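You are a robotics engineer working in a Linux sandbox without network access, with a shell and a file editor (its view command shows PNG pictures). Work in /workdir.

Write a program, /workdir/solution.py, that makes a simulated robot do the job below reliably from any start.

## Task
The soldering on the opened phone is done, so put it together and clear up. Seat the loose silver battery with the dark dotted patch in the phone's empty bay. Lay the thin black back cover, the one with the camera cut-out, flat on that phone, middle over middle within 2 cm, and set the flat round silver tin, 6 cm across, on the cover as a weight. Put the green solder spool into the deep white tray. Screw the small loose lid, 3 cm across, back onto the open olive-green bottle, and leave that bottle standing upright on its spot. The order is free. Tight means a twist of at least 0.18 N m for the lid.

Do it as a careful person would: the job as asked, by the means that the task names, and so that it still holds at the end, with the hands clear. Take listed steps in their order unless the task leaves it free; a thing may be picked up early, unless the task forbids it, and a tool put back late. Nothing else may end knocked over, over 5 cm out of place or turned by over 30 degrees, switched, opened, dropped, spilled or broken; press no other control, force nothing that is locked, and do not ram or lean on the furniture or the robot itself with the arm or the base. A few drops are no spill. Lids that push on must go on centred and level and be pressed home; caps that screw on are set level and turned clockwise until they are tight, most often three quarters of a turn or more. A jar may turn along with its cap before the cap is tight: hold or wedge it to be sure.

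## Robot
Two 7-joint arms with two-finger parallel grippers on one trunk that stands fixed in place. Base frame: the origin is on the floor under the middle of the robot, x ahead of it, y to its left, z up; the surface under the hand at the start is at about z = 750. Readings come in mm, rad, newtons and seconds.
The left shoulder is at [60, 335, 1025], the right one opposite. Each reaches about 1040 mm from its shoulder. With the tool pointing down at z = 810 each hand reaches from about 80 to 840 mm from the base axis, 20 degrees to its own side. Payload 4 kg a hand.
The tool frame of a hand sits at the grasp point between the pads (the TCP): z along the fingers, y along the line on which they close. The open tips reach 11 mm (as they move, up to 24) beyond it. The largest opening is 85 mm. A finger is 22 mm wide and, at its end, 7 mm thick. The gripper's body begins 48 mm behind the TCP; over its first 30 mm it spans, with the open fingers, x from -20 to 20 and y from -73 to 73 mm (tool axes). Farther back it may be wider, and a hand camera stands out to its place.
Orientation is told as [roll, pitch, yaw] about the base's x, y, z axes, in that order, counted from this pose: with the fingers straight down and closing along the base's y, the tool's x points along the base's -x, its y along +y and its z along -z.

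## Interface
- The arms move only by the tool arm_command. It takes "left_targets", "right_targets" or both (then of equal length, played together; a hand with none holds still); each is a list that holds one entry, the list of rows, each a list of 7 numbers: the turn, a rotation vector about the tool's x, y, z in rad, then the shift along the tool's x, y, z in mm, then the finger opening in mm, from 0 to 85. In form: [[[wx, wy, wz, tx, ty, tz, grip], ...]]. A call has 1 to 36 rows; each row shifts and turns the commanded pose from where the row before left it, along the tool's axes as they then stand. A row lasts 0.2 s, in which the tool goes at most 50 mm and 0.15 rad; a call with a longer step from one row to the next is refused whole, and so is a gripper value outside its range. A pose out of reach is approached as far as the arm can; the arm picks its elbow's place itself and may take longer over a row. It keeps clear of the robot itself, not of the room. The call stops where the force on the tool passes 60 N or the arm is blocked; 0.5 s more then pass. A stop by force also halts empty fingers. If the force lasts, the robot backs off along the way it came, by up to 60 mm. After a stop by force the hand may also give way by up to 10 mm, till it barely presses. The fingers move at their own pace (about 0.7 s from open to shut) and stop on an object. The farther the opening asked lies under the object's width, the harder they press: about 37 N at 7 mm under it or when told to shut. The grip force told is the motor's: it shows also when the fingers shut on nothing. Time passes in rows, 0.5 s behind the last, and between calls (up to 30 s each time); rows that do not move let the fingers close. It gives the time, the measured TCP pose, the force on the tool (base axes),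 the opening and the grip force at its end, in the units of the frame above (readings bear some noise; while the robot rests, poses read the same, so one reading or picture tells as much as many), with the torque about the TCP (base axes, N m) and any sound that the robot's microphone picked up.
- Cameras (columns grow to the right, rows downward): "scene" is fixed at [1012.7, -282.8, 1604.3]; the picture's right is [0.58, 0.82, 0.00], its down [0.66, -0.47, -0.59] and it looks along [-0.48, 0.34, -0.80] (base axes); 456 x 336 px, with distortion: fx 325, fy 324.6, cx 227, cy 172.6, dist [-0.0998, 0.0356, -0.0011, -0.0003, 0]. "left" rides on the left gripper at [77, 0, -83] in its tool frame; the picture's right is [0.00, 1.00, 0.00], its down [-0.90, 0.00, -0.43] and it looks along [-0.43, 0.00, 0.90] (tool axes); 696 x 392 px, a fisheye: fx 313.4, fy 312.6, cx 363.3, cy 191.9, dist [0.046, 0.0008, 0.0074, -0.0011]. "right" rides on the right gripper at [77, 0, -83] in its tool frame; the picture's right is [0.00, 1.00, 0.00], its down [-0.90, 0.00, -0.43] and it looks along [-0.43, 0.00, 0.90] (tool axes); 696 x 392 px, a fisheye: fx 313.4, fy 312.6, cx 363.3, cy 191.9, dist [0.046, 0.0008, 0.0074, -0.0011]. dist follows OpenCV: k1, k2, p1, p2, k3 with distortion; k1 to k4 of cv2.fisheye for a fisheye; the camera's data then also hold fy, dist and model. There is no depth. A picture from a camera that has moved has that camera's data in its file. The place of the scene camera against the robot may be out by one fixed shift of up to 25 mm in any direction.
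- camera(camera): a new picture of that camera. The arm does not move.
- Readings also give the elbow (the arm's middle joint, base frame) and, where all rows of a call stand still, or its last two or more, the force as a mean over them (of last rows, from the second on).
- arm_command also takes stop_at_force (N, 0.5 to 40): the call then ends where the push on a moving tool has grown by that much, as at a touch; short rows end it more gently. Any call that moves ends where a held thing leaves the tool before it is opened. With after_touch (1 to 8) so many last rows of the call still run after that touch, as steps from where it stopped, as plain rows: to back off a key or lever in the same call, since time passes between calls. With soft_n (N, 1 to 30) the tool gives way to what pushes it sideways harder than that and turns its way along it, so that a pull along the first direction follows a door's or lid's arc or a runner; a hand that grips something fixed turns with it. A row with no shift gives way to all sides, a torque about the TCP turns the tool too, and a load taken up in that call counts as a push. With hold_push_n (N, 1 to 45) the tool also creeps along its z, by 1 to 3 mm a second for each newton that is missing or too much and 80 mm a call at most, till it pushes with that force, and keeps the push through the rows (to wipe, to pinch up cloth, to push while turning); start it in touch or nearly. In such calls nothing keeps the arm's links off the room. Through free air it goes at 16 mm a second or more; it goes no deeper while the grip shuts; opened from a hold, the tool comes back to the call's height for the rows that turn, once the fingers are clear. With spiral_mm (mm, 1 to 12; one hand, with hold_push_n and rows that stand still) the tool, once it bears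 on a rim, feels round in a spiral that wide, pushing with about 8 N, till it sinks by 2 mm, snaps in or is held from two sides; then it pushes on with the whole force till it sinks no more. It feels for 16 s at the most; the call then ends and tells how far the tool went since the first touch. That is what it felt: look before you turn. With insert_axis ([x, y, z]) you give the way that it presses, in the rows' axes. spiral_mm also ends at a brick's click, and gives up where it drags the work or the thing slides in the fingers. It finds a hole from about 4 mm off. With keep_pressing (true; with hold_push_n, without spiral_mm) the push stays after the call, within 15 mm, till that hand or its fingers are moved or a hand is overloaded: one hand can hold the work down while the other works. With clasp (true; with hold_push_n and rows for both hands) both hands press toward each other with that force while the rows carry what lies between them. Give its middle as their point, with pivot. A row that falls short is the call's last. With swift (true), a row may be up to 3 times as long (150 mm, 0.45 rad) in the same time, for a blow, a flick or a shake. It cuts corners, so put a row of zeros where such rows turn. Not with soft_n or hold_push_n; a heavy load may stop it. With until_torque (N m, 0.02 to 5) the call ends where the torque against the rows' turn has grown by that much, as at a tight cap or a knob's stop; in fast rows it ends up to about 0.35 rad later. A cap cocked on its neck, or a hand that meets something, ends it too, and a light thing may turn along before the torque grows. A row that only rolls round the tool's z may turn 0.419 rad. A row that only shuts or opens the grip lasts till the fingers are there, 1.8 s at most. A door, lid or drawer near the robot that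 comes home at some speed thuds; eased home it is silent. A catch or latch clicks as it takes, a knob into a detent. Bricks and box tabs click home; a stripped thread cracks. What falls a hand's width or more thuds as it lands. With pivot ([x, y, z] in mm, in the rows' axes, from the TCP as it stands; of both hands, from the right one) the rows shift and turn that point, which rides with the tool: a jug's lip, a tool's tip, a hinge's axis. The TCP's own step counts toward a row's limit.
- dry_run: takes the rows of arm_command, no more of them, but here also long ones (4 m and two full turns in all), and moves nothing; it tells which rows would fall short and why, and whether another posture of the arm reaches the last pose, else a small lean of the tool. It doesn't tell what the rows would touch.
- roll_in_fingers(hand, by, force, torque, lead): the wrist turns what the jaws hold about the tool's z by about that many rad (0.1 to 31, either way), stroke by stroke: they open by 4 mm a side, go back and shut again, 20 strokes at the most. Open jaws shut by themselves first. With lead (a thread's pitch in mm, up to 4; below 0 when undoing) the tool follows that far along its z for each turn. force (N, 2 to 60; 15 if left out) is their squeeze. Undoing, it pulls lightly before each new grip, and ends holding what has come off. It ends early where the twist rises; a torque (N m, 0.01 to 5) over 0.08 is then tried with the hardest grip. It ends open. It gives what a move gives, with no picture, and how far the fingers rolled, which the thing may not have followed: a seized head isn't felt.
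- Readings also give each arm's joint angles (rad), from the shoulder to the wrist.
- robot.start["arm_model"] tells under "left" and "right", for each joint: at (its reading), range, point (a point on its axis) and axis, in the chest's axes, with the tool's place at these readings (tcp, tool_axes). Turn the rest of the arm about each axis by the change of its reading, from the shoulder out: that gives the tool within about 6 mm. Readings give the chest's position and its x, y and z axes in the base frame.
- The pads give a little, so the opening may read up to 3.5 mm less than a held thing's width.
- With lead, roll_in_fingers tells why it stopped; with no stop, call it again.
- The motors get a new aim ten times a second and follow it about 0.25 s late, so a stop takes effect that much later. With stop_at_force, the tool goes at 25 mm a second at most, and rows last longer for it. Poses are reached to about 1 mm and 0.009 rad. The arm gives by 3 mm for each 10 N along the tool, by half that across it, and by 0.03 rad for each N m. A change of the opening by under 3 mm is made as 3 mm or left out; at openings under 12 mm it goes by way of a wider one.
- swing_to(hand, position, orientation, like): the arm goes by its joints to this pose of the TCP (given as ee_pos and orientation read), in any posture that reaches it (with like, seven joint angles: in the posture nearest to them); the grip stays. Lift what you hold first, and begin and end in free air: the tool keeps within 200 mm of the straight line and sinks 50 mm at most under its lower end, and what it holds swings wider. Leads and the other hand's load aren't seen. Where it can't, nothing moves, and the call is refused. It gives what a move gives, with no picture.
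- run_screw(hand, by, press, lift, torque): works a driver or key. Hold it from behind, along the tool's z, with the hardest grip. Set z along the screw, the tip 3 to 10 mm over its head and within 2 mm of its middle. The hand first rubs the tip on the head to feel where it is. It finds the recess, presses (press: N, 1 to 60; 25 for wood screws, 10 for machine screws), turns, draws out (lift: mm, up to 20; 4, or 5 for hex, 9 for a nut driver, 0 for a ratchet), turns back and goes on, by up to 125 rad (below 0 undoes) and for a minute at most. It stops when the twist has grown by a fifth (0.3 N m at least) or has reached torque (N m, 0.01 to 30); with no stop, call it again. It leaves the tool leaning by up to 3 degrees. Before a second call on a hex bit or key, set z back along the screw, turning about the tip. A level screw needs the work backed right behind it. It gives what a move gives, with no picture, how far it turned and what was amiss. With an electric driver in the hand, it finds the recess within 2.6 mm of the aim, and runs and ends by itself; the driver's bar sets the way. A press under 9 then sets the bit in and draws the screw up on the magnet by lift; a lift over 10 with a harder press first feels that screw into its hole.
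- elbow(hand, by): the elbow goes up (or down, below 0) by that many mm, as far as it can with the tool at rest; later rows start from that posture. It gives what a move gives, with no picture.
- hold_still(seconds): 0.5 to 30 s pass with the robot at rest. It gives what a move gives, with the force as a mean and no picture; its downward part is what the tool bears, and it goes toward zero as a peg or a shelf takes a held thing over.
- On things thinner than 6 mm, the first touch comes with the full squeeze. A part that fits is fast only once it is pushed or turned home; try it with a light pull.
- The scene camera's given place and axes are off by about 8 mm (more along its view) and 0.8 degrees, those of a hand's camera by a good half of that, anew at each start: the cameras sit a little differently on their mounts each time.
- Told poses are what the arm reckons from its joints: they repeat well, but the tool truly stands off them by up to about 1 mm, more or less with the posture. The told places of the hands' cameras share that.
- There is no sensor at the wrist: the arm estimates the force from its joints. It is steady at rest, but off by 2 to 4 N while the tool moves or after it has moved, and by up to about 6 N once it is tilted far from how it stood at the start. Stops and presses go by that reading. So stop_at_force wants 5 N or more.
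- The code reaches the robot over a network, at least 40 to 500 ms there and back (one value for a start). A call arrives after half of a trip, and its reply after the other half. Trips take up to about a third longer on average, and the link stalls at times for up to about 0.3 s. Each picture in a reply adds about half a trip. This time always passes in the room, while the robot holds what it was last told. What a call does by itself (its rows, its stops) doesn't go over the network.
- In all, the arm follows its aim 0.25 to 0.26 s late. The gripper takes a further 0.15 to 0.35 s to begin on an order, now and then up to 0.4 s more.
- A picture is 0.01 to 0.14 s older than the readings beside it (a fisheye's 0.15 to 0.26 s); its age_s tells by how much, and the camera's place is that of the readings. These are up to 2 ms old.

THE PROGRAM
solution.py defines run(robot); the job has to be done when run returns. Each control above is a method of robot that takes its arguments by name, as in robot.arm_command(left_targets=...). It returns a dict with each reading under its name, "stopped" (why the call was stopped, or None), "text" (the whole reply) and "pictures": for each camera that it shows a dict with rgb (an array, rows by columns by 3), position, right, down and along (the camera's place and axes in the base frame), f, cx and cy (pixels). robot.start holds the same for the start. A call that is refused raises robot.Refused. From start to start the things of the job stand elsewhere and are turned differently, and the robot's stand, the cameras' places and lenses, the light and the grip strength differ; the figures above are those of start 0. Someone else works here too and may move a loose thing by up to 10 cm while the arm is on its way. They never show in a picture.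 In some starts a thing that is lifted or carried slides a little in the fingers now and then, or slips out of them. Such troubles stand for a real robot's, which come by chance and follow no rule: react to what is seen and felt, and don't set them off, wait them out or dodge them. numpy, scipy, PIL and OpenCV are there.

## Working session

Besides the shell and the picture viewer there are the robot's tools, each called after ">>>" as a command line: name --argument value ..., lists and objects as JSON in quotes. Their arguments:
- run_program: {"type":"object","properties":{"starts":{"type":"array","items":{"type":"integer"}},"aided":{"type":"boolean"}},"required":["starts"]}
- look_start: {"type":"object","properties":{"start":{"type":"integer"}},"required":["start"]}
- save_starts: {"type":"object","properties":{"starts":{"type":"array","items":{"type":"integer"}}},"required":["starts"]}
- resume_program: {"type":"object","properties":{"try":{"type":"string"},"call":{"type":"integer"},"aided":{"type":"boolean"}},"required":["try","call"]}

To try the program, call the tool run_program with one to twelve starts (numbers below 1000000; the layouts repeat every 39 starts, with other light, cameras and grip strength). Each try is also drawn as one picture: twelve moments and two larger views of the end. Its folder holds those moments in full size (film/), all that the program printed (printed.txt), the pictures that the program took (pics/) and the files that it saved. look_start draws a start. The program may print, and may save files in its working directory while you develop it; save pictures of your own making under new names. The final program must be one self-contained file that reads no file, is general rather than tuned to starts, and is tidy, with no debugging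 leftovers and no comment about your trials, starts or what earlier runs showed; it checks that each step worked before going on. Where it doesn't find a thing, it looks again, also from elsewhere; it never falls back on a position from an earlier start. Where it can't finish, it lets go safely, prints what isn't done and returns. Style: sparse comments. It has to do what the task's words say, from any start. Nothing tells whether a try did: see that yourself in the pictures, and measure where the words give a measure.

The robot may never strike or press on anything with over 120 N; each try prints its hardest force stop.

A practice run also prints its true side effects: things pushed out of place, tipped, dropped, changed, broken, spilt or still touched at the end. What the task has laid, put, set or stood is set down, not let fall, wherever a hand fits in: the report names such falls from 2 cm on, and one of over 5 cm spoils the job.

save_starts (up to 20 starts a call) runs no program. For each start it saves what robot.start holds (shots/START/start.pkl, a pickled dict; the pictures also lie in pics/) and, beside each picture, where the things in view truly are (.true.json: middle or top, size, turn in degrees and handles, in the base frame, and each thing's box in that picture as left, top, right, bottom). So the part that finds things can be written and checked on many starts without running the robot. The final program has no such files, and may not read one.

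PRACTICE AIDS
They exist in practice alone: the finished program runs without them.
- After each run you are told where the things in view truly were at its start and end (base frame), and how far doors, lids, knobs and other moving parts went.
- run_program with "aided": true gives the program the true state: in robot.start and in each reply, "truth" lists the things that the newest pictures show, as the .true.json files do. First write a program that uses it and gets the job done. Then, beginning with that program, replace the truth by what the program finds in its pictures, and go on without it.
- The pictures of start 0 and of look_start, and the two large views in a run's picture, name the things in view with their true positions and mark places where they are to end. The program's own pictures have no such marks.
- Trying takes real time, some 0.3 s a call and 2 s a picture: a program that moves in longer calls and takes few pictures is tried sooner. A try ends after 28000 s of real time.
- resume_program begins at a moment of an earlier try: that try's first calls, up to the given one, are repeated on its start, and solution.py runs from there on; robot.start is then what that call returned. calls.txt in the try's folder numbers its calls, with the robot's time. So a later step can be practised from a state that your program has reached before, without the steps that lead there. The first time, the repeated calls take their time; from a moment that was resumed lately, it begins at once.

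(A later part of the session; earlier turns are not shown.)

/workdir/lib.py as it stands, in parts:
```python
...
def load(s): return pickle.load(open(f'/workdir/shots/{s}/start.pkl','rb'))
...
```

>>> run_program --starts '[9,29,17,40,41,62,72,77,58,43]' --aided true

```text
start 9: the program ran to its end; ended at 62 s after 45 calls; force stops 0; side effects: none; picture: runs/016_start9/film.png
truly, at the start (base frame, mm): phone battery middle [600.0, 180.0, 754.0], turned -90.0 degrees; phone battery bay top [424.0, -105.0, 755.0], turned -90.0 degrees; back cover middle [550.0, 3.0, 765.0], turned -85.0 degrees; opened phone middle [424.0, -87.0, 756.0], turned -90.0 degrees; alcohol pad tin middle [840.0, -54.0, 757.0], turned 91.0 degrees; solder spool middle [515.0, 178.0, 765.0], turned -117.0 degrees; white tray top [729.0, -233.0, 753.0], turned -90.0 degrees; flux bottle middle [881.0, -132.0, 791.0], turned 18.0 degrees; lamp head middle [471.0, -330.0, 1115.0], turned to -0.0 degrees (shut 0.0, open 50.0); gooseneck lamp middle [511.0, -381.0, 947.0], turned -90.0 degrees; crumpled tissue middle [554.0, -172.0, 763.0]; fan rotor middle [543.0, -308.0, 782.0], turned to 0.0 degrees (shut 0.0, open 360.0); precision screwdriver middle [459.0, -233.0, 762.0], turned 15.0 degrees; tweezers leg middle [478.0, -225.0, 755.0], turned to -0.0 degrees (shut 0.0, open 4.0); tweezers middle [470.0, -228.0, 755.0], turned -130.0 degrees; opening pick middle [501.0, -154.0, 753.0], turned -123.0 degrees
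truly, at the end (base frame, mm): phone battery middle [600.0, 180.0, 754.0], turned -90.0 degrees; phone battery bay top [424.0, -105.0, 755.0], turned -90.0 degrees; back cover middle [550.0, 3.0, 765.0], turned -85.0 degrees; opened phone middle [424.0, -87.0, 756.0], turned -90.0 degrees; alcohol pad tin middle [840.0, -54.0, 757.0], turned 91.0 degrees; solder spool middle [515.0, 178.0, 765.0], turned -117.0 degrees; white tray top [729.0, -233.0, 753.0], turned -90.0 degrees; flux bottle middle [945.0, -68.0, 791.0], turned 16.0 degrees; lid middle [1000.0, 50.0, 860.0], turned -90.0 degrees; small plastic cup middle [1000.0, -50.0, 770.0], turned -90.0 degrees; alcohol bottle middle [1000.0, 50.0, 806.0], turned -90.0 degrees; big plastic cup middle [1000.0, -150.0, 785.0], turned -90.0 degrees; eject pin middle [900.0, -231.0, 753.0], turned -90.0 degrees; cleaning sponge middle [800.0, 150.0, 761.0]; needle cap middle [1011.0, 197.0, 798.0], turned -90.0 degrees; desolder wick reel middle [642.0, 0.0, 766.0], turned -80.0 degrees
truly, parts that move: lamp head turns from 0 (shut) to 50 (open) degrees: -0 at the start, -0 to -0 on the way, -0 at the end; fan rotor turns from 0 (shut) to 360 (open) degrees: 0 at the start, 0 to 0 on the way, 0 at the end; tweezers leg turns from 0 (shut) to 4 (open) degrees: -0 at the start, -0 to -0 on the way, -0 at the end; secondary mouse button turns from 0 (shut) to 2 (open) degrees: -0 at the start, -0 to -0 on the way, -0 at the end; mouse wheel turns from 0 (shut) to 360 (open) degrees: -0 at the start, -0 to -0 on the way, -0 at the end; primary mouse button turns from 0 (shut) to 2 (open) degrees: -0 at the start, -0 to -0 on the way, -0 at the end; heating plate switch slides from 0 (shut) to 8 (open) mm: -0 at the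 start, -0 to -0 on the way, -0 at the end; holder jaw slides from 0 (shut) to 35 (open) mm: -0 at the start, -0 to -0 on the way, -0 at the end

start 29: the program ran to its end; ended at 63 s after 45 calls; force stops 0; side effects: none; picture: runs/016_start29/film.png
truly, at the start (base frame, mm): phone battery middle [550.0, 180.0, 754.0], turned -90.0 degrees; phone battery bay top [374.0, -105.0, 755.0], turned -90.0 degrees; back cover middle [500.0, 3.0, 765.0], turned -85.0 degrees; opened phone middle [374.0, -87.0, 756.0], turned -90.0 degrees; alcohol pad tin middle [710.0, -72.0, 757.0], turned -99.0 degrees; solder spool middle [463.0, 143.0, 765.0], turned 2.0 degrees; white tray top [696.0, -236.0, 753.0], turned 85.0 degrees; flux bottle middle [800.0, -27.0, 791.0], turned -53.0 degrees; gooseneck lamp middle [461.0, -381.0, 947.0], turned -90.0 degrees; fan rotor middle [493.0, -308.0, 782.0], turned to 0.0 degrees (shut 0.0, open 360.0); lamp switch middle [484.0, -381.0, 800.0], slid to -0.0 (shut 0.0, open 6.0); small cooling fan middle [501.0, -307.0, 770.0], turned -91.0 degrees; cap of the white glue tube middle [552.0, -278.0, 767.0], turned -150.0 degrees; screwdriver swivel cap middle [421.0, -294.0, 760.0], turned to -7.6 degrees (shut 0.0, open 360.0); precision screwdriver middle [409.0, -233.0, 762.0], turned 15.0 degrees; tweezers leg middle [428.0, -225.0, 755.0], turned to -0.0 degrees (shut 0.0, open 4.0)
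truly, at the end (base frame, mm): phone battery middle [550.0, 180.0, 754.0], turned -90.0 degrees; back cover middle [500.0, 3.0, 765.0], turned -85.0 degrees; opened phone middle [374.0, -87.0, 756.0], turned -90.0 degrees; alcohol pad tin middle [710.0, -72.0, 757.0], turned -99.0 degrees; solder spool middle [463.0, 143.0, 765.0], turned 2.0 degrees; white tray top [696.0, -236.0, 753.0], turned 85.0 degrees; flux bottle middle [835.0, 64.0, 791.0], turned -52.0 degrees; desolder wick reel middle [592.0, 0.0, 766.0], turned -80.0 degrees; cleaning sponge middle [750.0, 150.0, 761.0]; board holder middle [565.0, 24.0, 764.0], turned -90.0 degrees; rosin pot middle [579.0, -82.0, 758.0], turned -90.0 degrees; lid middle [950.0, 50.0, 860.0], turned -90.0 degrees; sim card middle [568.0, -54.0, 753.0], turned -98.0 degrees; alcohol bottle middle [950.0, 50.0, 806.0], turned -90.0 degrees; small plastic cup middle [950.0, -50.0, 770.0], turned -90.0 degrees; cap of the black glue tube middle [586.0, -159.0, 770.0], turned 26.0 degrees
truly, parts that move: fan rotor turns from 0 (shut) to 360 (open) degrees: 0 at the start, 0 to 0 on the way, 0 at the end; lamp switch slides from 0 (shut) to 6 (open) mm: -0 at the start, -0 to -0 on the way, -0 at the end; screwdriver swivel cap turns from 0 (shut) to 360 (open) degrees: -7.6 at the start, -7.6 to -7.6 on the way, -7.6 at the end; tweezers leg turns from 0 (shut) to 4 (open) degrees: -0 at the start, -0 to -0 on the way, -0 at the end; mouse wheel turns from 0 (shut) to 360 (open) degrees: -0 at the start, -0 to -0 on the way, -0 at the end; secondary mouse button turns from 0 (shut) to 2 (open) degrees: -0 at the start, -0 to -0 on the way, -0 at the end; primary mouse button turns from 0 (shut) to 2 (open) degrees: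 -0 at the start, -0 to -0 on the way, -0 at the end; heating plate switch slides from 0 (shut) to 8 (open) mm: -0 at the start, -0 to -0 on the way, -0 at the end

start 17: the program ran to its end; ended at 16 s after 6 calls; force stops 0; side effects: none; picture: runs/016_start17/film.png
truly, at the start (base frame, mm): phone battery middle [600.0, 230.0, 754.0], turned -90.0 degrees; phone battery bay top [424.0, -55.0, 755.0], turned -90.0 degrees; back cover middle [550.0, 53.0, 765.0], turned -85.0 degrees; opened phone middle [424.0, -37.0, 756.0], turned -90.0 degrees; alcohol pad tin middle [832.0, 8.0, 757.0], turned 75.0 degrees; solder spool middle [514.0, 210.0, 765.0], turned 172.0 degrees; white tray top [784.0, -178.0, 753.0], turned -108.0 degrees; flux bottle middle [744.0, 72.0, 791.0], turned 173.0 degrees; lamp head middle [471.0, -280.0, 1115.0], turned to -0.0 degrees (shut 0.0, open 50.0); gooseneck lamp middle [511.0, -331.0, 947.0], turned -90.0 degrees; fan rotor middle [543.0, -258.0, 782.0], turned to 0.0 degrees (shut 0.0, open 360.0); mouse wheel middle [454.0, 326.0, 777.0], turned to -0.0 degrees (shut 0.0, open 360.0); secondary mouse button middle [455.0, 309.0, 771.0], turned to -0.0 degrees (shut 0.0, open 2.0); lamp switch middle [534.0, -331.0, 800.0], slid to -0.0 (shut 0.0, open 6.0); primary mouse button middle [456.0, 343.0, 771.0], turned to -0.0 degrees (shut 0.0, open 2.0); small cooling fan middle [551.0, -257.0, 770.0], turned -91.0 degrees
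truly, at the end (base frame, mm): phone battery middle [600.0, 230.0, 754.0], turned -90.0 degrees; phone battery bay top [424.0, -55.0, 755.0], turned -90.0 degrees; back cover middle [550.0, 53.0, 765.0], turned -85.0 degrees; opened phone middle [424.0, -37.0, 756.0], turned -90.0 degrees; alcohol pad tin middle [832.0, 8.0, 757.0], turned 75.0 degrees; solder spool middle [514.0, 210.0, 765.0], turned 172.0 degrees; white tray top [784.0, -178.0, 753.0], turned -108.0 degrees; flux bottle middle [744.0, 72.0, 791.0], turned 173.0 degrees; sim card holder middle [498.0, 65.0, 755.0], turned -85.0 degrees; phone case middle [512.0, 56.0, 758.0], turned -85.0 degrees; lid middle [410.0, 100.0, 758.0], turned -90.0 degrees; silicone repair mat middle [507.0, -77.0, 753.0], turned -90.0 degrees; opening pick middle [501.0, -104.0, 753.0], turned -123.0 degrees; holder jaw middle [615.0, 33.0, 767.0], slid to -0.0 (shut 0.0, open 35.0); crumpled tissue middle [554.0, -122.0, 763.0]; board holder middle [615.0, 74.0, 764.0], turned -90.0 degrees
truly, parts that move: lamp head turns from 0 (shut) to 50 (open) degrees: -0 at the start, -0 to -0 on the way, -0 at the end; fan rotor turns from 0 (shut) to 360 (open) degrees: 0 at the start, 0 to 0 on the way, 0 at the end; mouse wheel turns from 0 (shut) to 360 (open) degrees: -0 at the start, -0 to -0 on the way, -0 at the end; secondary mouse button turns from 0 (shut) to 2 (open) degrees: -0 at the start, -0 to -0 on the way, -0 at the end; lamp switch slides from 0 (shut) to 6 (open) mm: -0 at the start, -0 to -0 on the way, -0 at the end; primary mouse button turns from 0 (shut) to 2 (open) degrees: -0 at the start, -0 to -0 on the way, -0 at the end; heating plate switch slides from 0 (shut) to 8 (open) mm: -0 at the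 start, -0 to -0 on the way, -0 at the end; holder jaw slides from 0 (shut) to 35 (open) mm: -0 at the start, -0 to -0 on the way, -0 at the end
Traceback (most recent call last):
  File "solution.py", line 166, in run
    L.go(viewpose(xy,rad(h),rad(t),d),heading=rad(h),tilt=rad(t),settle=True); rb.camera(camera='left')
    ~~~~^^^^^^^^^^^^^^^^^^^^^^^^^^^^^^^^^^^^^^^^^^^^^^^^^^^^^^^^^^^^^^^^^^^^^
  File "solution.py", line 126, in go
    raise Trouble(f"the {self.hand} arm did not get there ({stopped or 'out of reach'})")
<run_path>.Trouble: the left arm did not get there (out of reach)

start 40: the program ran to its end; ended at 62 s after 45 calls; force stops 0; side effects: none; picture: runs/016_start40/film.png
truly, at the start (base frame, mm): phone battery middle [539.0, 216.0, 754.0], turned -82.0 degrees; phone battery bay top [374.0, -55.0, 755.0], turned -90.0 degrees; back cover middle [500.0, 54.0, 765.0], turned -85.0 degrees; opened phone middle [374.0, -36.0, 756.0], turned -90.0 degrees; alcohol pad tin middle [649.0, 206.0, 757.0], turned 101.0 degrees; solder spool middle [431.0, 209.0, 765.0], turned 4.0 degrees; white tray top [679.0, -183.0, 753.0], turned -90.0 degrees; flux bottle middle [843.0, 47.0, 791.0], turned -82.0 degrees; lamp head middle [421.0, -280.0, 1115.0], turned to -0.0 degrees (shut 0.0, open 50.0); gooseneck lamp middle [461.0, -330.0, 947.0], turned -90.0 degrees; fan rotor middle [494.0, -257.0, 782.0], turned to 0.0 degrees (shut 0.0, open 360.0); small cooling fan middle [502.0, -257.0, 770.0], turned -91.0 degrees; lamp switch middle [484.0, -331.0, 800.0], slid to -0.0 (shut 0.0, open 6.0); cap of the white glue tube middle [552.0, -228.0, 767.0], turned -150.0 degrees; white glue tube middle [553.0, -168.0, 763.0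], turned -150.0 degrees; crumpled tissue middle [504.0, -122.0, 763.0]
truly, at the end (base frame, mm): phone battery middle [539.0, 216.0, 754.0], turned -82.0 degrees; phone battery bay top [374.0, -55.0, 755.0], turned -90.0 degrees; back cover middle [500.0, 54.0, 765.0], turned -85.0 degrees; opened phone middle [374.0, -36.0, 756.0], turned -90.0 degrees; alcohol pad tin middle [649.0, 206.0, 757.0], turned 101.0 degrees; solder spool middle [431.0, 209.0, 765.0], turned 4.0 degrees; white tray top [679.0, -183.0, 753.0], turned -90.0 degrees; flux bottle middle [843.0, 47.0, 791.0], turned -82.0 degrees; lid middle [950.0, 100.0, 860.0], turned -90.0 degrees; cleaning sponge middle [750.0, 200.0, 761.0]; alcohol bottle middle [950.0, 100.0, 806.0], turned -90.0 degrees; small plastic cup middle [950.0, 0.0, 770.0], turned -90.0 degrees; desolder wick reel middle [592.0, 50.0, 766.0], turned -80.0 degrees; holder jaw middle [565.0, 34.0, 767.0], slid to -0.0 (shut 0.0, open 35.0); board holder middle [565.0, 74.0, 764.0], turned -90.0 degrees; needle cap middle [961.0, 247.0, 798.0], turned -90.0 degrees
truly, parts that move: lamp head turns from 0 (shut) to 50 (open) degrees: -0 at the start, -0 to -0 on the way, -0 at the end; fan rotor turns from 0 (shut) to 360 (open) degrees: 0 at the start, 0 to 0 on the way, 0 at the end; lamp switch slides from 0 (shut) to 6 (open) mm: -0 at the start, -0 to -0 on the way, -0 at the end; mouse wheel turns from 0 (shut) to 360 (open) degrees: -0 at the start, -0 to -0 on the way, -0 at the end; secondary mouse button turns from 0 (shut) to 2 (open) degrees: -0 at the start, -0 to -0 on the way, -0 at the end; primary mouse button turns from 0 (shut) to 2 (open) degrees: -0 at the start, -0 to -0 on the way, -0 at the end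; heating plate switch slides from 0 (shut) to 8 (open) mm: -0 at the start, -0 to -0 on the way, -0 at the end; holder jaw slides from 0 (shut) to 35 (open) mm: -0 at the start, -0 to -0 on the way, -0 at the end

start 41: the program ran to its end; ended at 61 s after 45 calls; force stops 0; side effects: none; picture: runs/016_start41/film.png
truly, at the start (base frame, mm): phone battery middle [547.0, 253.0, 754.0], turned 176.0 degrees; phone battery bay top [374.0, -5.0, 755.0], turned -90.0 degrees; back cover middle [500.0, 103.0, 765.0], turned -85.0 degrees; opened phone middle [374.0, 13.0, 756.0], turned -90.0 degrees; alcohol pad tin middle [687.0, 53.0, 757.0], turned 158.0 degrees; solder spool middle [447.0, 255.0, 765.0], turned 75.0 degrees; white tray top [778.0, -167.0, 753.0], turned -88.0 degrees; flux bottle middle [690.0, 227.0, 791.0], turned -172.0 degrees; lamp head middle [421.0, -230.0, 1115.0], turned to -0.0 degrees (shut 0.0, open 50.0); secondary mouse button middle [405.0, 359.0, 771.0], turned to -0.0 degrees (shut 0.0, open 2.0); mouse pad middle [456.0, 315.0, 751.0], turned -90.0 degrees; primary mouse button middle [406.0, 393.0, 771.0], turned to -0.0 degrees (shut 0.0, open 2.0); computer mouse middle [376.0, 376.0, 771.0], turned -91.0 degrees; job sheet middle [464.0, 390.0, 752.0], its own corners [[405.0, 455.0, 750.0], [385.0, 352.0, 752.0], [522.0, 324.0, 752.0], [543.0, 427.0, 752.0]], 100% lying open; gooseneck lamp middle [461.0, -281.0, 947.0], turned -90.0 degrees; precision screwdriver middle [409.0, -133.0, 762.0], turned 15.0 degrees
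truly, at the end (base frame, mm): phone battery middle [547.0, 253.0, 754.0], turned 176.0 degrees; phone battery bay top [374.0, -5.0, 755.0], turned -90.0 degrees; back cover middle [500.0, 103.0, 765.0], turned -85.0 degrees; opened phone middle [374.0, 13.0, 756.0], turned -90.0 degrees; alcohol pad tin middle [687.0, 53.0, 757.0], turned 158.0 degrees; solder spool middle [447.0, 255.0, 765.0], turned 75.0 degrees; white tray top [778.0, -167.0, 753.0], turned -88.0 degrees; flux bottle middle [690.0, 227.0, 791.0], turned -172.0 degrees; cleaning sponge middle [750.0, 250.0, 761.0]; board holder middle [565.0, 124.0, 764.0], turned -90.0 degrees; desolder wick reel middle [593.0, 100.0, 766.0], turned -80.0 degrees; holder jaw middle [565.0, 83.0, 767.0], slid to -0.0 (shut 0.0, open 35.0); mouse pad middle [456.0, 315.0, 751.0], turned -90.0 degrees; sim card middle [569.0, 46.0, 753.0], turned -98.0 degrees; phone case middle [462.0, 106.0, 758.0], turned -85.0 degrees; toothbrush middle [755.0, 390.0, 758.0], turned -86.0 degrees
truly, parts that move: lamp head turns from 0 (shut) to 50 (open) degrees: -0 at the start, -0 to -0 on the way, -0 at the end; secondary mouse button turns from 0 (shut) to 2 (open) degrees: -0 at the start, -0 to -0 on the way, -0 at the end; primary mouse button turns from 0 (shut) to 2 (open) degrees: -0 at the start, -0 to -0 on the way, -0 at the end; mouse wheel turns from 0 (shut) to 360 (open) degrees: -0 at the start, -0 to -0 on the way, -0 at the end; holder jaw slides from 0 (shut) to 35 (open) mm: -0 at the start, -0 to -0 on the way, -0 at the end; tweezers leg turns from 0 (shut) to 4 (open) degrees: -0 at the start, -0 to -0 on the way, -0 at the end; heating plate switch slides from 0 (shut) to 8 (open) mm: -0 at the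 start, -0 to -0 on the way, -0 at the end; speaker plate screw turns from 0 (shut) to 1080 (open) degrees: 0 at the start, 0 to 0 on the way, 0 at the end

start 62: the program ran to its end; ended at 83 s after 46 calls; force stops 0; side effects: none; picture: runs/016_start62/film.png
truly, at the start (base frame, mm): phone battery middle [565.0, 251.0, 754.0], turned -6.0 degrees; phone battery bay top [374.0, -5.0, 755.0], turned -90.0 degrees; back cover middle [500.0, 103.0, 765.0], turned -85.0 degrees; opened phone middle [374.0, 13.0, 756.0], turned -90.0 degrees; alcohol pad tin middle [848.0, 361.0, 757.0], turned 69.0 degrees; solder spool middle [336.0, 277.0, 765.0], turned 17.0 degrees; white tray top [738.0, -87.0, 753.0], turned -64.0 degrees; flux bottle middle [854.0, 138.0, 791.0], turned 12.0 degrees; lamp head middle [421.0, -230.0, 1115.0], turned to -0.0 degrees (shut 0.0, open 50.0); mouse wheel middle [404.0, 376.0, 777.0], turned to -0.0 degrees (shut 0.0, open 360.0); primary mouse button middle [406.0, 393.0, 771.0], turned to -0.0 degrees (shut 0.0, open 2.0); secondary mouse button middle [405.0, 359.0, 771.0], turned to -0.0 degrees (shut 0.0, open 2.0); job sheet middle [464.0, 390.0, 752.0], its own corners [[405.0, 455.0, 750.0], [385.0, 352.0, 752.0], [522.0, 324.0, 752.0], [543.0, 427.0, 752.0]], 100% lying open; computer mouse middle [376.0, 376.0, 771.0], turned -91.0 degrees; mouse pad middle [456.0, 315.0, 751.0], turned -90.0 degrees; heating plate switch middle [595.0, 520.0, 773.0], slid to -0.0 (shut 0.0, open 8.0)
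truly, at the end (base frame, mm): phone battery middle [565.0, 251.0, 754.0], turned -6.0 degrees; phone battery bay top [374.0, -5.0, 755.0], turned -90.0 degrees; back cover middle [500.0, 103.0, 765.0], turned -85.0 degrees; opened phone middle [374.0, 13.0, 756.0], turned -90.0 degrees; alcohol pad tin middle [848.0, 361.0, 757.0], turned 69.0 degrees; solder spool middle [336.0, 277.0, 765.0], turned 17.0 degrees; white tray top [738.0, -87.0, 753.0], turned -64.0 degrees; flux bottle middle [854.0, 138.0, 791.0], turned 12.0 degrees; cleaning sponge middle [750.0, 250.0, 761.0]; lid middle [950.0, 150.0, 860.0], turned -90.0 degrees; alcohol bottle middle [950.0, 150.0, 806.0], turned -90.0 degrees; needle cap middle [961.0, 297.0, 798.0], turned -90.0 degrees; small plastic cup middle [950.0, 50.0, 770.0], turned -90.0 degrees; desolder wick reel middle [593.0, 100.0, 766.0], turned -80.0 degrees; needle bottle middle [950.0, 280.0, 774.0], turned -90.0 degrees; board holder middle [565.0, 124.0, 764.0], turned -90.0 degrees
truly, parts that move: lamp head turns from 0 (shut) to 50 (open) degrees: -0 at the start, -0 to -0 on the way, -0 at the end; mouse wheel turns from 0 (shut) to 360 (open) degrees: -0 at the start, -0 to -0 on the way, -0 at the end; primary mouse button turns from 0 (shut) to 2 (open) degrees: -0 at the start, -0 to -0 on the way, -0 at the end; secondary mouse button turns from 0 (shut) to 2 (open) degrees: -0 at the start, -0 to -0 on the way, -0 at the end; heating plate switch slides from 0 (shut) to 8 (open) mm: -0 at the start, -0 to -0 on the way, -0 at the end; holder jaw slides from 0 (shut) to 35 (open) mm: -0 at the start, -0 to -0 on the way, -0 at the end; tweezers leg turns from 0 (shut) to 4 (open) degrees: -0 at the start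, -0 to -0 on the way, -0 at the end; speaker plate screw turns from 0 (shut) to 1080 (open) degrees: 0 at the start, 0 to 0 on the way, 0 at the end

start 72: the program ran to its end; ended at 71 s after 45 calls; force stops 0; side effects: none; picture: runs/016_start72/film.png
truly, at the start (base frame, mm): phone battery middle [600.0, 180.0, 754.0], turned -90.0 degrees; phone battery bay top [424.0, -105.0, 755.0], turned -90.0 degrees; back cover middle [550.0, 3.0, 765.0], turned -85.0 degrees; opened phone middle [424.0, -87.0, 756.0], turned -90.0 degrees; alcohol pad tin middle [732.0, 127.0, 757.0], turned 9.0 degrees; solder spool middle [482.0, 151.0, 765.0], turned -23.0 degrees; white tray top [745.0, -193.0, 753.0], turned -92.0 degrees; flux bottle middle [716.0, 44.0, 791.0], turned 4.0 degrees; lamp head middle [471.0, -330.0, 1115.0], turned to -0.0 degrees (shut 0.0, open 50.0); crumpled tissue middle [554.0, -172.0, 763.0]; opening pick middle [501.0, -154.0, 753.0], turned -123.0 degrees; gooseneck lamp middle [511.0, -381.0, 947.0], turned -90.0 degrees; silicone repair mat middle [507.0, -127.0, 753.0], turned -90.0 degrees; tweezers middle [470.0, -228.0, 755.0], turned -130.0 degrees; tweezers leg middle [478.0, -225.0, 755.0], turned to -0.0 degrees (shut 0.0, open 4.0); white glue tube middle [603.0, -218.0, 763.0], turned -150.0 degrees
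truly, at the end (base frame, mm): phone battery middle [600.0, 180.0, 754.0], turned -90.0 degrees; phone battery bay top [424.0, -105.0, 755.0], turned -90.0 degrees; back cover middle [550.0, 3.0, 765.0], turned -85.0 degrees; opened phone middle [424.0, -87.0, 756.0], turned -90.0 degrees; alcohol pad tin middle [732.0, 127.0, 757.0], turned 9.0 degrees; solder spool middle [482.0, 151.0, 765.0], turned -23.0 degrees; white tray top [745.0, -193.0, 753.0], turned -92.0 degrees; flux bottle middle [716.0, 44.0, 791.0], turned 4.0 degrees; desolder wick reel middle [642.0, 0.0, 766.0], turned -80.0 degrees; board holder middle [615.0, 24.0, 764.0], turned -90.0 degrees; holder jaw middle [615.0, -17.0, 767.0], slid to -0.0 (shut 0.0, open 35.0); sim card middle [618.0, -54.0, 753.0], turned -98.0 degrees; rosin pot middle [629.0, -82.0, 758.0], turned -90.0 degrees; phone case middle [512.0, 6.0, 758.0], turned -85.0 degrees; cleaning sponge middle [800.0, 150.0, 761.0]; sim card holder middle [498.0, 15.0, 755.0], turned -85.0 degrees
truly, parts that move: lamp head turns from 0 (shut) to 50 (open) degrees: -0 at the start, -0 to -0 on the way, -0 at the end; tweezers leg turns from 0 (shut) to 4 (open) degrees: -0 at the start, -0 to -0 on the way, -0 at the end; holder jaw slides from 0 (shut) to 35 (open) mm: -0 at the start, -0 to -0 on the way, -0 at the end; secondary mouse button turns from 0 (shut) to 2 (open) degrees: -0 at the start, -0 to -0 on the way, -0 at the end; mouse wheel turns from 0 (shut) to 360 (open) degrees: -0 at the start, -0 to -0 on the way, -0 at the end; primary mouse button turns from 0 (shut) to 2 (open) degrees: -0 at the start, -0 to -0 on the way, -0 at the end; heating plate switch slides from 0 (shut) to 8 (open) mm: -0 at the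 start, -0 to -0 on the way, -0 at the end; heat dial turns from 0 (shut) to 180 (open) degrees: 0 at the start, 0 to 0 on the way, 0 at the end

start 77: the program ran to its end; ended at 63 s after 45 calls; force stops 0; side effects: none; picture: runs/016_start77/film.png
truly, at the start (base frame, mm): phone battery middle [549.0, 214.0, 754.0], turned 109.0 degrees; phone battery bay top [424.0, -55.0, 755.0], turned -90.0 degrees; back cover middle [550.0, 53.0, 765.0], turned -85.0 degrees; opened phone middle [424.0, -37.0, 756.0], turned -90.0 degrees; alcohol pad tin middle [737.0, 338.0, 757.0], turned 95.0 degrees; solder spool middle [419.0, 236.0, 765.0], turned -2.0 degrees; white tray top [789.0, -58.0, 753.0], turned -176.0 degrees; flux bottle middle [729.0, 163.0, 791.0], turned -85.0 degrees; lamp head middle [471.0, -280.0, 1115.0], turned to -0.0 degrees (shut 0.0, open 50.0); mouse wheel middle [454.0, 326.0, 777.0], turned to -0.0 degrees (shut 0.0, open 360.0); secondary mouse button middle [455.0, 309.0, 771.0], turned to -0.0 degrees (shut 0.0, open 2.0); primary mouse button middle [456.0, 343.0, 771.0], turned to -0.0 degrees (shut 0.0, open 2.0); computer mouse middle [426.0, 326.0, 771.0], turned -91.0 degrees; mouse pad middle [506.0, 265.0, 751.0], turned -90.0 degrees; job sheet middle [514.0, 340.0, 752.0], its own corners [[455.0, 405.0, 750.0], [435.0, 302.0, 752.0], [572.0, 274.0, 752.0], [593.0, 377.0, 752.0]], 100% lying open; lid middle [410.0, 100.0, 758.0], turned -90.0 degrees
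truly, at the end (base frame, mm): phone battery middle [549.0, 214.0, 754.0], turned 109.0 degrees; phone battery bay top [424.0, -55.0, 755.0], turned -90.0 degrees; back cover middle [550.0, 53.0, 765.0], turned -85.0 degrees; opened phone middle [424.0, -37.0, 756.0], turned -90.0 degrees; alcohol pad tin middle [737.0, 338.0, 757.0], turned 95.0 degrees; white tray top [789.0, -58.0, 753.0], turned -176.0 degrees; flux bottle middle [729.0, 163.0, 791.0], turned -85.0 degrees; board holder middle [615.0, 74.0, 764.0], turned -90.0 degrees; desolder wick reel middle [643.0, 50.0, 766.0], turned -80.0 degrees; cleaning sponge middle [800.0, 200.0, 761.0]; holder jaw middle [615.0, 33.0, 767.0], slid to -0.0 (shut 0.0, open 35.0); mouse pad middle [506.0, 265.0, 751.0], turned -90.0 degrees; sim card middle [618.0, -4.0, 753.0], turned -98.0 degrees; phone case middle [512.0, 56.0, 758.0], turned -85.0 degrees; sim card holder middle [498.0, 65.0, 755.0], turned -85.0 degrees; rosin pot middle [629.0, -32.0, 758.0], turned -90.0 degrees
truly, parts that move: lamp head turns from 0 (shut) to 50 (open) degrees: -0 at the start, -0 to -0 on the way, -0 at the end; mouse wheel turns from 0 (shut) to 360 (open) degrees: -0 at the start, -0 to -0 on the way, -0 at the end; secondary mouse button turns from 0 (shut) to 2 (open) degrees: -0 at the start, -0 to -0 on the way, -0 at the end; primary mouse button turns from 0 (shut) to 2 (open) degrees: -0 at the start, -0 to -0 on the way, -0 at the end; holder jaw slides from 0 (shut) to 35 (open) mm: -0 at the start, -0 to -0 on the way, -0 at the end; heating plate switch slides from 0 (shut) to 8 (open) mm: -0 at the start, -0 to -0 on the way, -0 at the end; speaker plate screw turns from 0 (shut) to 1080 (open) degrees: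 0 at the start, 0 to 0 on the way, 0 at the end; plate corner screw turns from 0 (shut) to 1080 (open) degrees: 0 at the start, 0 to 0 on the way, 0 at the end

start 58: the program ran to its end; ended at 71 s after 45 calls; force stops 0; side effects: none; picture: runs/016_start58/film.png
truly, at the start (base frame, mm): phone battery middle [600.0, 230.0, 754.0], turned -90.0 degrees; phone battery bay top [424.0, -55.0, 755.0], turned -90.0 degrees; back cover middle [550.0, 53.0, 765.0], turned -85.0 degrees; opened phone middle [424.0, -37.0, 756.0], turned -90.0 degrees; alcohol pad tin middle [809.0, 68.0, 757.0], turned -109.0 degrees; solder spool middle [393.0, 237.0, 765.0], turned 93.0 degrees; white tray top [771.0, -142.0, 753.0], turned 103.0 degrees; flux bottle middle [709.0, 115.0, 791.0], turned -176.0 degrees; lamp head middle [471.0, -280.0, 1115.0], turned to -0.0 degrees (shut 0.0, open 50.0); gooseneck lamp middle [511.0, -331.0, 947.0], turned -90.0 degrees; precision screwdriver middle [459.0, -183.0, 762.0], turned 15.0 degrees; tweezers middle [470.0, -178.0, 755.0], turned -130.0 degrees; tweezers leg middle [478.0, -175.0, 755.0], turned to -0.0 degrees (shut 0.0, open 4.0); opening pick middle [501.0, -104.0, 753.0], turned -123.0 degrees; screwdriver swivel cap middle [471.0, -244.0, 760.0], turned to -7.6 degrees (shut 0.0, open 360.0); fan rotor middle [543.0, -258.0, 782.0], turned to 0.0 degrees (shut 0.0, open 360.0)
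truly, at the end (base frame, mm): phone battery middle [600.0, 230.0, 754.0], turned -90.0 degrees; phone battery bay top [424.0, -55.0, 755.0], turned -90.0 degrees; back cover middle [550.0, 53.0, 765.0], turned -85.0 degrees; opened phone middle [424.0, -37.0, 756.0], turned -90.0 degrees; alcohol pad tin middle [809.0, 68.0, 757.0], turned -109.0 degrees; solder spool middle [393.0, 237.0, 765.0], turned 93.0 degrees; white tray top [771.0, -142.0, 753.0], turned 103.0 degrees; flux bottle middle [709.0, 115.0, 791.0], turned -176.0 degrees; board holder middle [615.0, 74.0, 764.0], turned -90.0 degrees; desolder wick reel middle [643.0, 50.0, 766.0], turned -80.0 degrees; sim card middle [618.0, -4.0, 753.0], turned -98.0 degrees; phone case middle [512.0, 56.0, 758.0], turned -85.0 degrees; sim card holder middle [498.0, 65.0, 755.0], turned -85.0 degrees; cleaning sponge middle [800.0, 200.0, 761.0]; rosin pot middle [629.0, -32.0, 758.0], turned -90.0 degrees; mouse pad middle [506.0, 265.0, 751.0], turned -90.0 degrees
truly, parts that move: lamp head turns from 0 (shut) to 50 (open) degrees: -0 at the start, -0 to -0 on the way, -0 at the end; tweezers leg turns from 0 (shut) to 4 (open) degrees: -0 at the start, -0 to -0 on the way, -0 at the end; screwdriver swivel cap turns from 0 (shut) to 360 (open) degrees: -7.6 at the start, -7.6 to -7.6 on the way, -7.6 at the end; fan rotor turns from 0 (shut) to 360 (open) degrees: 0 at the start, 0 to 0 on the way, 0 at the end; secondary mouse button turns from 0 (shut) to 2 (open) degrees: -0 at the start, -0 to -0 on the way, -0 at the end; primary mouse button turns from 0 (shut) to 2 (open) degrees: -0 at the start, -0 to -0 on the way, -0 at the end; mouse wheel turns from 0 (shut) to 360 (open) degrees: -0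 at the start, -0 to -0 on the way, -0 at the end; holder jaw slides from 0 (shut) to 35 (open) mm: -0 at the start, -0 to -0 on the way, -0 at the end

start 43: the program ran to its end; ended at 75 s after 46 calls; force stops 0; side effects: none; picture: runs/016_start43/film.png
truly, at the start (base frame, mm): phone battery middle [600.0, 280.0, 754.0], turned -90.0 degrees; phone battery bay top [424.0, -5.0, 755.0], turned -90.0 degrees; back cover middle [550.0, 103.0, 765.0], turned -85.0 degrees; opened phone middle [424.0, 13.0, 756.0], turned -90.0 degrees; alcohol pad tin middle [930.0, 275.0, 757.0], turned 63.0 degrees; solder spool middle [390.0, 275.0, 765.0], turned 128.0 degrees; white tray top [796.0, -39.0, 753.0], turned 90.0 degrees; flux bottle middle [796.0, 153.0, 791.0], turned 148.0 degrees; lamp head middle [471.0, -230.0, 1115.0], turned to -0.0 degrees (shut 0.0, open 50.0); mouse wheel middle [454.0, 376.0, 777.0], turned to -0.0 degrees (shut 0.0, open 360.0); secondary mouse button middle [455.0, 359.0, 771.0], turned to -0.0 degrees (shut 0.0, open 2.0); primary mouse button middle [456.0, 393.0, 771.0], turned to -0.0 degrees (shut 0.0, open 2.0); computer mouse middle [426.0, 376.0, 771.0], turned -91.0 degrees; mouse pad middle [506.0, 315.0, 751.0], turned -90.0 degrees; job sheet middle [514.0, 390.0, 752.0], its own corners [[455.0, 455.0, 750.0], [435.0, 352.0, 752.0], [572.0, 324.0, 752.0], [593.0, 427.0, 752.0]], 100% lying open; gooseneck lamp middle [511.0, -281.0, 947.0], turned -90.0 degrees
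truly, at the end (base frame, mm): phone battery middle [600.0, 280.0, 754.0], turned -90.0 degrees; phone battery bay top [424.0, -5.0, 755.0], turned -90.0 degrees; back cover middle [550.0, 103.0, 765.0], turned -85.0 degrees; opened phone middle [424.0, 13.0, 756.0], turned -90.0 degrees; alcohol pad tin middle [930.0, 275.0, 757.0], turned 63.0 degrees; white tray top [796.0, -39.0, 753.0], turned 90.0 degrees; flux bottle middle [796.0, 153.0, 791.0], turned 148.0 degrees; desolder wick reel middle [643.0, 100.0, 766.0], turned -80.0 degrees; cleaning sponge middle [800.0, 250.0, 761.0]; board holder middle [615.0, 124.0, 764.0], turned -90.0 degrees; sim card middle [619.0, 46.0, 753.0], turned -98.0 degrees; rosin pot middle [629.0, 18.0, 758.0], turned -90.0 degrees; white tray middle [796.0, -39.0, 766.0], turned 90.0 degrees; phone case middle [512.0, 106.0, 758.0], turned -85.0 degrees; cap of the black glue tube middle [636.0, -59.0, 770.0], turned 26.0 degrees; lid middle [1000.0, 150.0, 860.0], turned -90.0 degrees
truly, parts that move: lamp head turns from 0 (shut) to 50 (open) degrees: -0 at the start, -0 to -0 on the way, -0 at the end; mouse wheel turns from 0 (shut) to 360 (open) degrees: -0 at the start, -0 to -0 on the way, -0 at the end; secondary mouse button turns from 0 (shut) to 2 (open) degrees: -0 at the start, -0 to -0 on the way, -0 at the end; primary mouse button turns from 0 (shut) to 2 (open) degrees: -0 at the start, -0 to -0 on the way, -0 at the end; tweezers leg turns from 0 (shut) to 4 (open) degrees: -0 at the start, -0 to -0 on the way, -0 at the end; holder jaw slides from 0 (shut) to 35 (open) mm: -0 at the start, -0 to -0 on the way, -0 at the end; heating plate switch slides from 0 (shut) to 8 (open) mm: -0 at the start, -0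 to -0 on the way, -0 at the end; speaker plate screw turns from 0 (shut) to 1080 (open) degrees: 0 at the start, 0 to 0 on the way, 0 at the end
```

```bash
cd /workdir && python3 -c "
import pickle,numpy as np
for s in (9,29):
    last=None;p=None
    for n,k,r in pickle.load(open(f'runs/016_start{s}/log.pkl','rb')):
        p=r.get('left_ee_pos',p)
        b=[t['centre'] for t in r.get('truth',[]) if t['name']=='flux bottle']
        if n=='camera': print(s,r.get('t'),p,b)
for n,k,r in pickle.load(open('runs/016_start17/log.pkl','rb')):
    if n!='camera': print(n,r['t'],r['left_ee_pos'],r['left_orientation'],r['left_joint angles'],r['left_elbow'],r.get('stopped'))
print(r['text'][-420:])
"
```

```text
9 None [441.2, 127.7, 1083.2] [[881.0, -132.0, 791.0]]
9 None [533.3, 240.5, 938.7] [[881.0, -132.0, 791.0]]
9 None [455.3, -14.7, 932.1] [[881.0, -132.0, 791.0]]
9 None [683.2, -65.1, 960.6] [[881.0, -132.0, 791.0]]
9 None [725.5, 113.2, 941.2] [[881.0, -132.0, 791.0]]
9 None [703.1, 280.3, 963.2] [[881.0, -132.0, 791.0]]
9 None [517.1, 90.4, 933.1] [[881.0, -132.0, 791.0]]
9 None [599.0, 179.6, 860.3] [[881.0, -132.0, 791.0]]
9 None [515.1, 178.0, 850.3] [[881.0, -132.0, 791.0]]
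9 None [409.6, 49.7, 824.7] [[881.0, -132.0, 791.0]]
9 None [423.5, -86.0, 825.2] [[881.0, -132.0, 791.0]]
9 None [550.2, 3.8, 834.5] [[881.0, -132.0, 791.0]]
9 None [729.7, -232.7, 879.4] [[881.0, -132.0, 791.0]]
9 None [839.7, -54.1, 875.1] [[945.0, -68.0, 791.0]]
9 None [881.8, -38.6, 879.8] [[945.0, -68.0, 791.0]]
29 None [489.3, 237.2, 1032.3] [[800.0, -27.0, 791.0]]
29 None [533.5, 240.1, 938.6] [[800.0, -27.0, 791.0]]
29 None [454.0, -13.9, 931.8] [[800.0, -27.0, 791.0]]
29 None [683.3, -65.8, 959.8] [[800.0, -27.0, 791.0]]
29 None [725.1, 114.0, 941.7] [[800.0, -27.0, 791.0]]
29 None [702.8, 279.7, 963.1] [[800.0, -27.0, 791.0]]
29 None [518.2, 90.1, 934.9] [[800.0, -27.0, 791.0]]
29 None [549.8, 180.4, 860.5] [[800.0, -27.0, 791.0]]
29 None [463.2, 143.0, 849.8] [[800.0, -27.0, 791.0]]
29 None [360.0, 49.8, 824.5] [[800.0, -27.0, 791.0]]
29 None [374.0, -86.3, 825.1] [[800.0, -27.0, 791.0]]
29 None [501.7, 3.1, 836.7] [[800.0, -27.0, 791.0]]
29 None [696.3, -235.8, 880.2] [[800.0, -27.0, 791.0]]
29 None [710.1, -71.5, 873.8] [[800.0, -27.0, 791.0]]
29 None [736.9, 4.2, 880.4] [[835.0, 64.0, 791.0]]
start 0.0 [494.3, 303.3, 1014.7] [0.0, 0.0, 0.0] [2.354, -0.728, 1.662, 1.588, 0.726, 1.496, 2.414] [262.9, 516.1, 1342.9] None
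arm_command 1.0 [494.4, 303.2, 1014.8] [0.0, -0.002, 0.0] [2.356, -0.728, 1.662, 1.588, 0.726, 1.496, 2.414] [262.9, 516.1, 1342.9] None
swing_to 9.2 [494.3, 303.3, 1014.7] [0.0, 0.0, 0.0] [2.354, -0.728, 1.662, 1.588, 0.728, 1.496, 2.412] [262.9, 516.1, 1342.9] None
arm_command 11.6 [533.7, 240.0, 939.5] [0.0, 0.265, 0.703] [2.615, -0.906, 1.963, 1.377, 0.572, 1.457, 1.833] [349.9, 481.7, 1289.1] None
arm_command 15.8 [463.2, 14.9, 932.1] [-0.002, 0.081, 2.18] [3.06, -1.091, 1.538, 1.566, 1.133, 1.534, -0.538] [429.8, 349.1, 1225.0] None
tation: [0.004, 1.08, -2.925]
right_wrist_force: [-1.8, 3.8, -0.3]
right_torque: [-0.05, 0.1, -0.59]
right_finger_gap: 29.9
right_gripper_force: 0.1
right_joint angles: [0.038, 0.251, -0.213, 1.473, 0.159, 0.344, -0.117]
right_elbow: [164.0, -332.2, 1433.2]
left joints allow a turn about the tool's z of: [3.491, -2.618]
chest position: [0.0, 0.1, 1024.7]
chest axes: [[1.0, 0.0, 0.0], [0.0, 1.0, 0.0], [0.0, 0.0, 1.0]]
```

```bash
cd /workdir && python3 -c "
import pickle,numpy as np,glob
from lib import *
for s in range(39):
    r=load(s); q=np.array(r['left_joint angles']); 
    if q[1]<0 or abs(q[2])>1 or abs(r['right_joint angles'][2])>1.3: print(s,np.round(q,2),r['left_elbow'],np.round(r['right_joint angles'],2))
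for f in sorted(glob.glob('runs/01[56]*/log.pkl')):
    L=[r for n,k,r in pickle.load(open(f,'rb')) if n!='camera']; Q=np.array([r['left_joint angles'] for r in L])
    print(f[5:16],np.round(Q[0],1),'min',np.round(Q[3:].min(0),1) if len(Q)>3 else 0,'max',np.round(Q[3:].max(0),1) if len(Q)>3 else 0,np.round(L[-1]['right_joint angles'],1))
"
```

```text
2 [-0.66  0.51 -1.07  1.45  0.45  1.44  2.73] [212.9, 460.0, 1394.9] [-0.03  0.52 -0.7   1.19  0.33  1.54  2.53]
3 [-0.66  0.4  -1.15  1.41  0.37  1.56  2.68] [181.9, 435.1, 1414.0] [ 0.3   0.38 -0.38  1.29  0.14  1.5   2.47]
4 [-0.89  0.56 -1.53  1.53  0.56  1.58  2.52] [188.9, 508.1, 1384.2] [ 0.72  0.26 -0.01  1.39  0.    1.49  2.41]
5 [-0.71  0.46 -1.27  1.42  0.44  1.58  2.62] [190.0, 454.9, 1404.9] [ 0.34  0.37 -0.33  1.24  0.12  1.55  2.49]
10 [-0.88  0.56 -1.54  1.5   0.56  1.62  2.52] [190.0, 506.0, 1385.0] [ 0.08  0.38 -0.61  1.46  0.22  1.37  2.44]
11 [-0.6   0.38 -1.04  1.46  0.33  1.49  2.71] [180.0, 423.0, 1418.3] [-0.07  0.54 -0.72  1.32  0.35  1.41  2.51]
15 [-0.9   0.42 -1.36  1.49  0.41  1.56  2.69] [156.0, 467.1, 1411.3] [ 0.13  0.35 -0.55  1.34  0.18  1.5   2.48]
16 [-0.38  0.66 -1.2   1.44  0.62  1.45  2.33] [292.1, 433.8, 1359.9] [-0.05  0.26 -0.63  1.4   0.15  1.53  2.58]
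17 [ 2.35 -0.73  1.66  1.59  0.73  1.5   2.41] [262.9, 516.1, 1342.9] [-0.3   0.68 -1.01  1.27  0.56  1.48  2.5 ]
23 [ 0.82  0.39  1.24  1.66 -0.37  1.37 -2.66] [180.1, 215.9, 1412.1] [ 0.22  0.34 -0.44  1.28  0.14  1.54  2.51]
24 [-0.66  0.58 -1.32  1.54  0.56  1.46  2.45] [230.8, 476.1, 1381.0] [-0.02  0.34 -0.68  1.43  0.21  1.44  2.48]
25 [-0.66  0.65 -1.34  1.38  0.63  1.58  2.53] [250.0, 491.1, 1364.1] [-0.11  0.36 -0.76  1.58  0.25  1.3   2.46]
26 [-0.62  0.36 -1.02  1.48  0.3   1.47  2.75] [170.1, 419.9, 1420.9] [ 0.28  0.62 -0.41  1.14  0.24  1.42  2.49]
34 [-0.82  0.69 -1.7   1.46  0.7   1.73  2.37] [230.1, 531.1, 1353.0] [ 0.23  0.35 -0.43  1.34  0.15  1.48  2.49]
35 [ 2.27 -0.55  1.34  1.59  0.53  1.67  2.24] [204.9, 487.0, 1388.1] [ 0.71  0.29 -0.05  1.4   0.01  1.45  2.38]
36 [-0.68  0.58 -1.22  1.54  0.55  1.4   2.57] [230.1, 479.9, 1379.3] [-0.18  0.5  -0.8   1.33  0.35  1.45  2.54]
38 [ 2.21 -0.69  1.45  1.64  0.68  1.59  2.37] [224.1, 534.1, 1354.9] [ 0.18  0.35 -0.5   1.26  0.17  1.57  2.48]
015_start27 [-0.   0.2 -0.5  1.4  0.1  1.5  2.7] min [-0.3  0.5 -0.4  0.5 -0.5 -0.1 -1.6] max [ 1.2  1.2  1.   1.7 -0.1  1.3  2. ] [ 0.2  0.2  0.1  1.5 -0.1  0.3  0.1]
015_start6/ [ 0.5  0.5  0.9  1.5 -0.4  1.3 -2.7] min [-0.6  0.4 -0.5  1.2 -0.6 -0.2 -1.7] max [ 1.1  1.   0.8  2.  -0.   1.3  2.1] [ 0.7  0.3  0.6  1.5 -0.6  0.4  0.5]
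015_start9/ [ 0.1  0.3 -0.6  1.4  0.2  1.5  2.5] min 0 max 0 [ 0.2  0.6 -0.4  0.6  0.1  2.1  2.1]
016_start17 [ 2.4 -0.7  1.7  1.6  0.7  1.5  2.4] min [ 2.6 -1.1  1.5  1.4  0.6  1.5 -0.5] max [ 3.1 -0.9  2.   1.6  1.1  1.5  1.8] [ 0.   0.3 -0.2  1.5  0.2  0.3 -0.1]
016_start29 [-0.3  0.4 -0.8  1.5  0.3  1.4  2.6] min [-0.4  0.4 -0.6  1.1 -0.5 -0.2 -1.6] max [1.1 1.  0.7 2.  0.2 1.3 2.1] [ 0.   0.3 -0.2  1.5  0.2  0.3 -0.1]
016_start40 [-0.3  0.2 -0.5  1.6  0.1  1.4  3. ] min [-0.4  0.4 -0.4  1.2 -0.7 -0.4 -1.5] max [1.2 0.9 0.9 2.1 0.  1.3 2.3] [ 0.   0.3 -0.2  1.5  0.2  0.3 -0.1]
016_start41 [-0.4  0.3 -0.7  1.5  0.2  1.4  2.8] min [-0.7  0.3 -0.6  0.9 -0.4 -0.5 -1.6] max [1.2 1.1 0.8 2.2 0.1 1.3 2.2] [ 0.1  0.2 -0.2  1.5  0.1  0.3 -0.1]
016_start43 [ 0.7  0.5  1.2  1.5 -0.4  1.5 -2.7] min [-0.5  0.4 -0.5  1.  -0.9 -0.4 -1.4] max [ 1.3  1.1  1.1  2.1 -0.1  1.3  2.5] [ 0.   0.2 -0.2  1.5  0.1  0.3 -0.1]
016_start58 [ 0.   0.1 -0.3  1.5  0.   1.5  2.8] min [-0.4  0.4 -0.6  1.1 -1.  -0.5 -1.4] max [ 1.3  1.   1.1  2.1 -0.1  1.3  2.5] [ 0.1  0.2 -0.2  1.5  0.1  0.3 -0.1]
016_start62 [ 0.6  0.5  1.3  1.5 -0.5  1.5 -2.5] min [-0.6  0.3 -0.3  1.2 -0.8 -0.2 -1.3] max [ 1.3  0.9  1.2  2.3 -0.1  1.3  2.6] [ 0.   0.3 -0.2  1.5  0.2  0.3 -0.1]
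016_start72 [ 0.1  0.3 -0.5  1.4  0.1  1.5  2.6] min [-0.2  0.5 -0.4  1.  -0.7 -0.4 -1.4] max [ 1.2  1.   1.   2.  -0.   1.3  2.3] [ 0.1  0.2 -0.2  1.5  0.1  0.3 -0.1]
016_start77 [-0.3  0.4 -0.7  1.5  0.2  1.3  2.7] min [-0.6  0.4 -0.5  1.2 -0.6 -0.5 -1.5] max [1.1 0.9 0.8 2.1 0.1 1.3 2.2] [ 0.1  0.2 -0.2  1.5  0.1  0.3 -0.1]
016_start9/ [ 0.1  0.3 -0.6  1.4  0.2  1.5  2.5] min [-0.3  0.5 -0.4  0.9 -0.7  0.2 -1.5] max [1.2 1.1 0.9 1.8 0.  1.3 2.3] [ 0.1  0.2 -0.2  1.5  0.1  0.3 -0.1]
```

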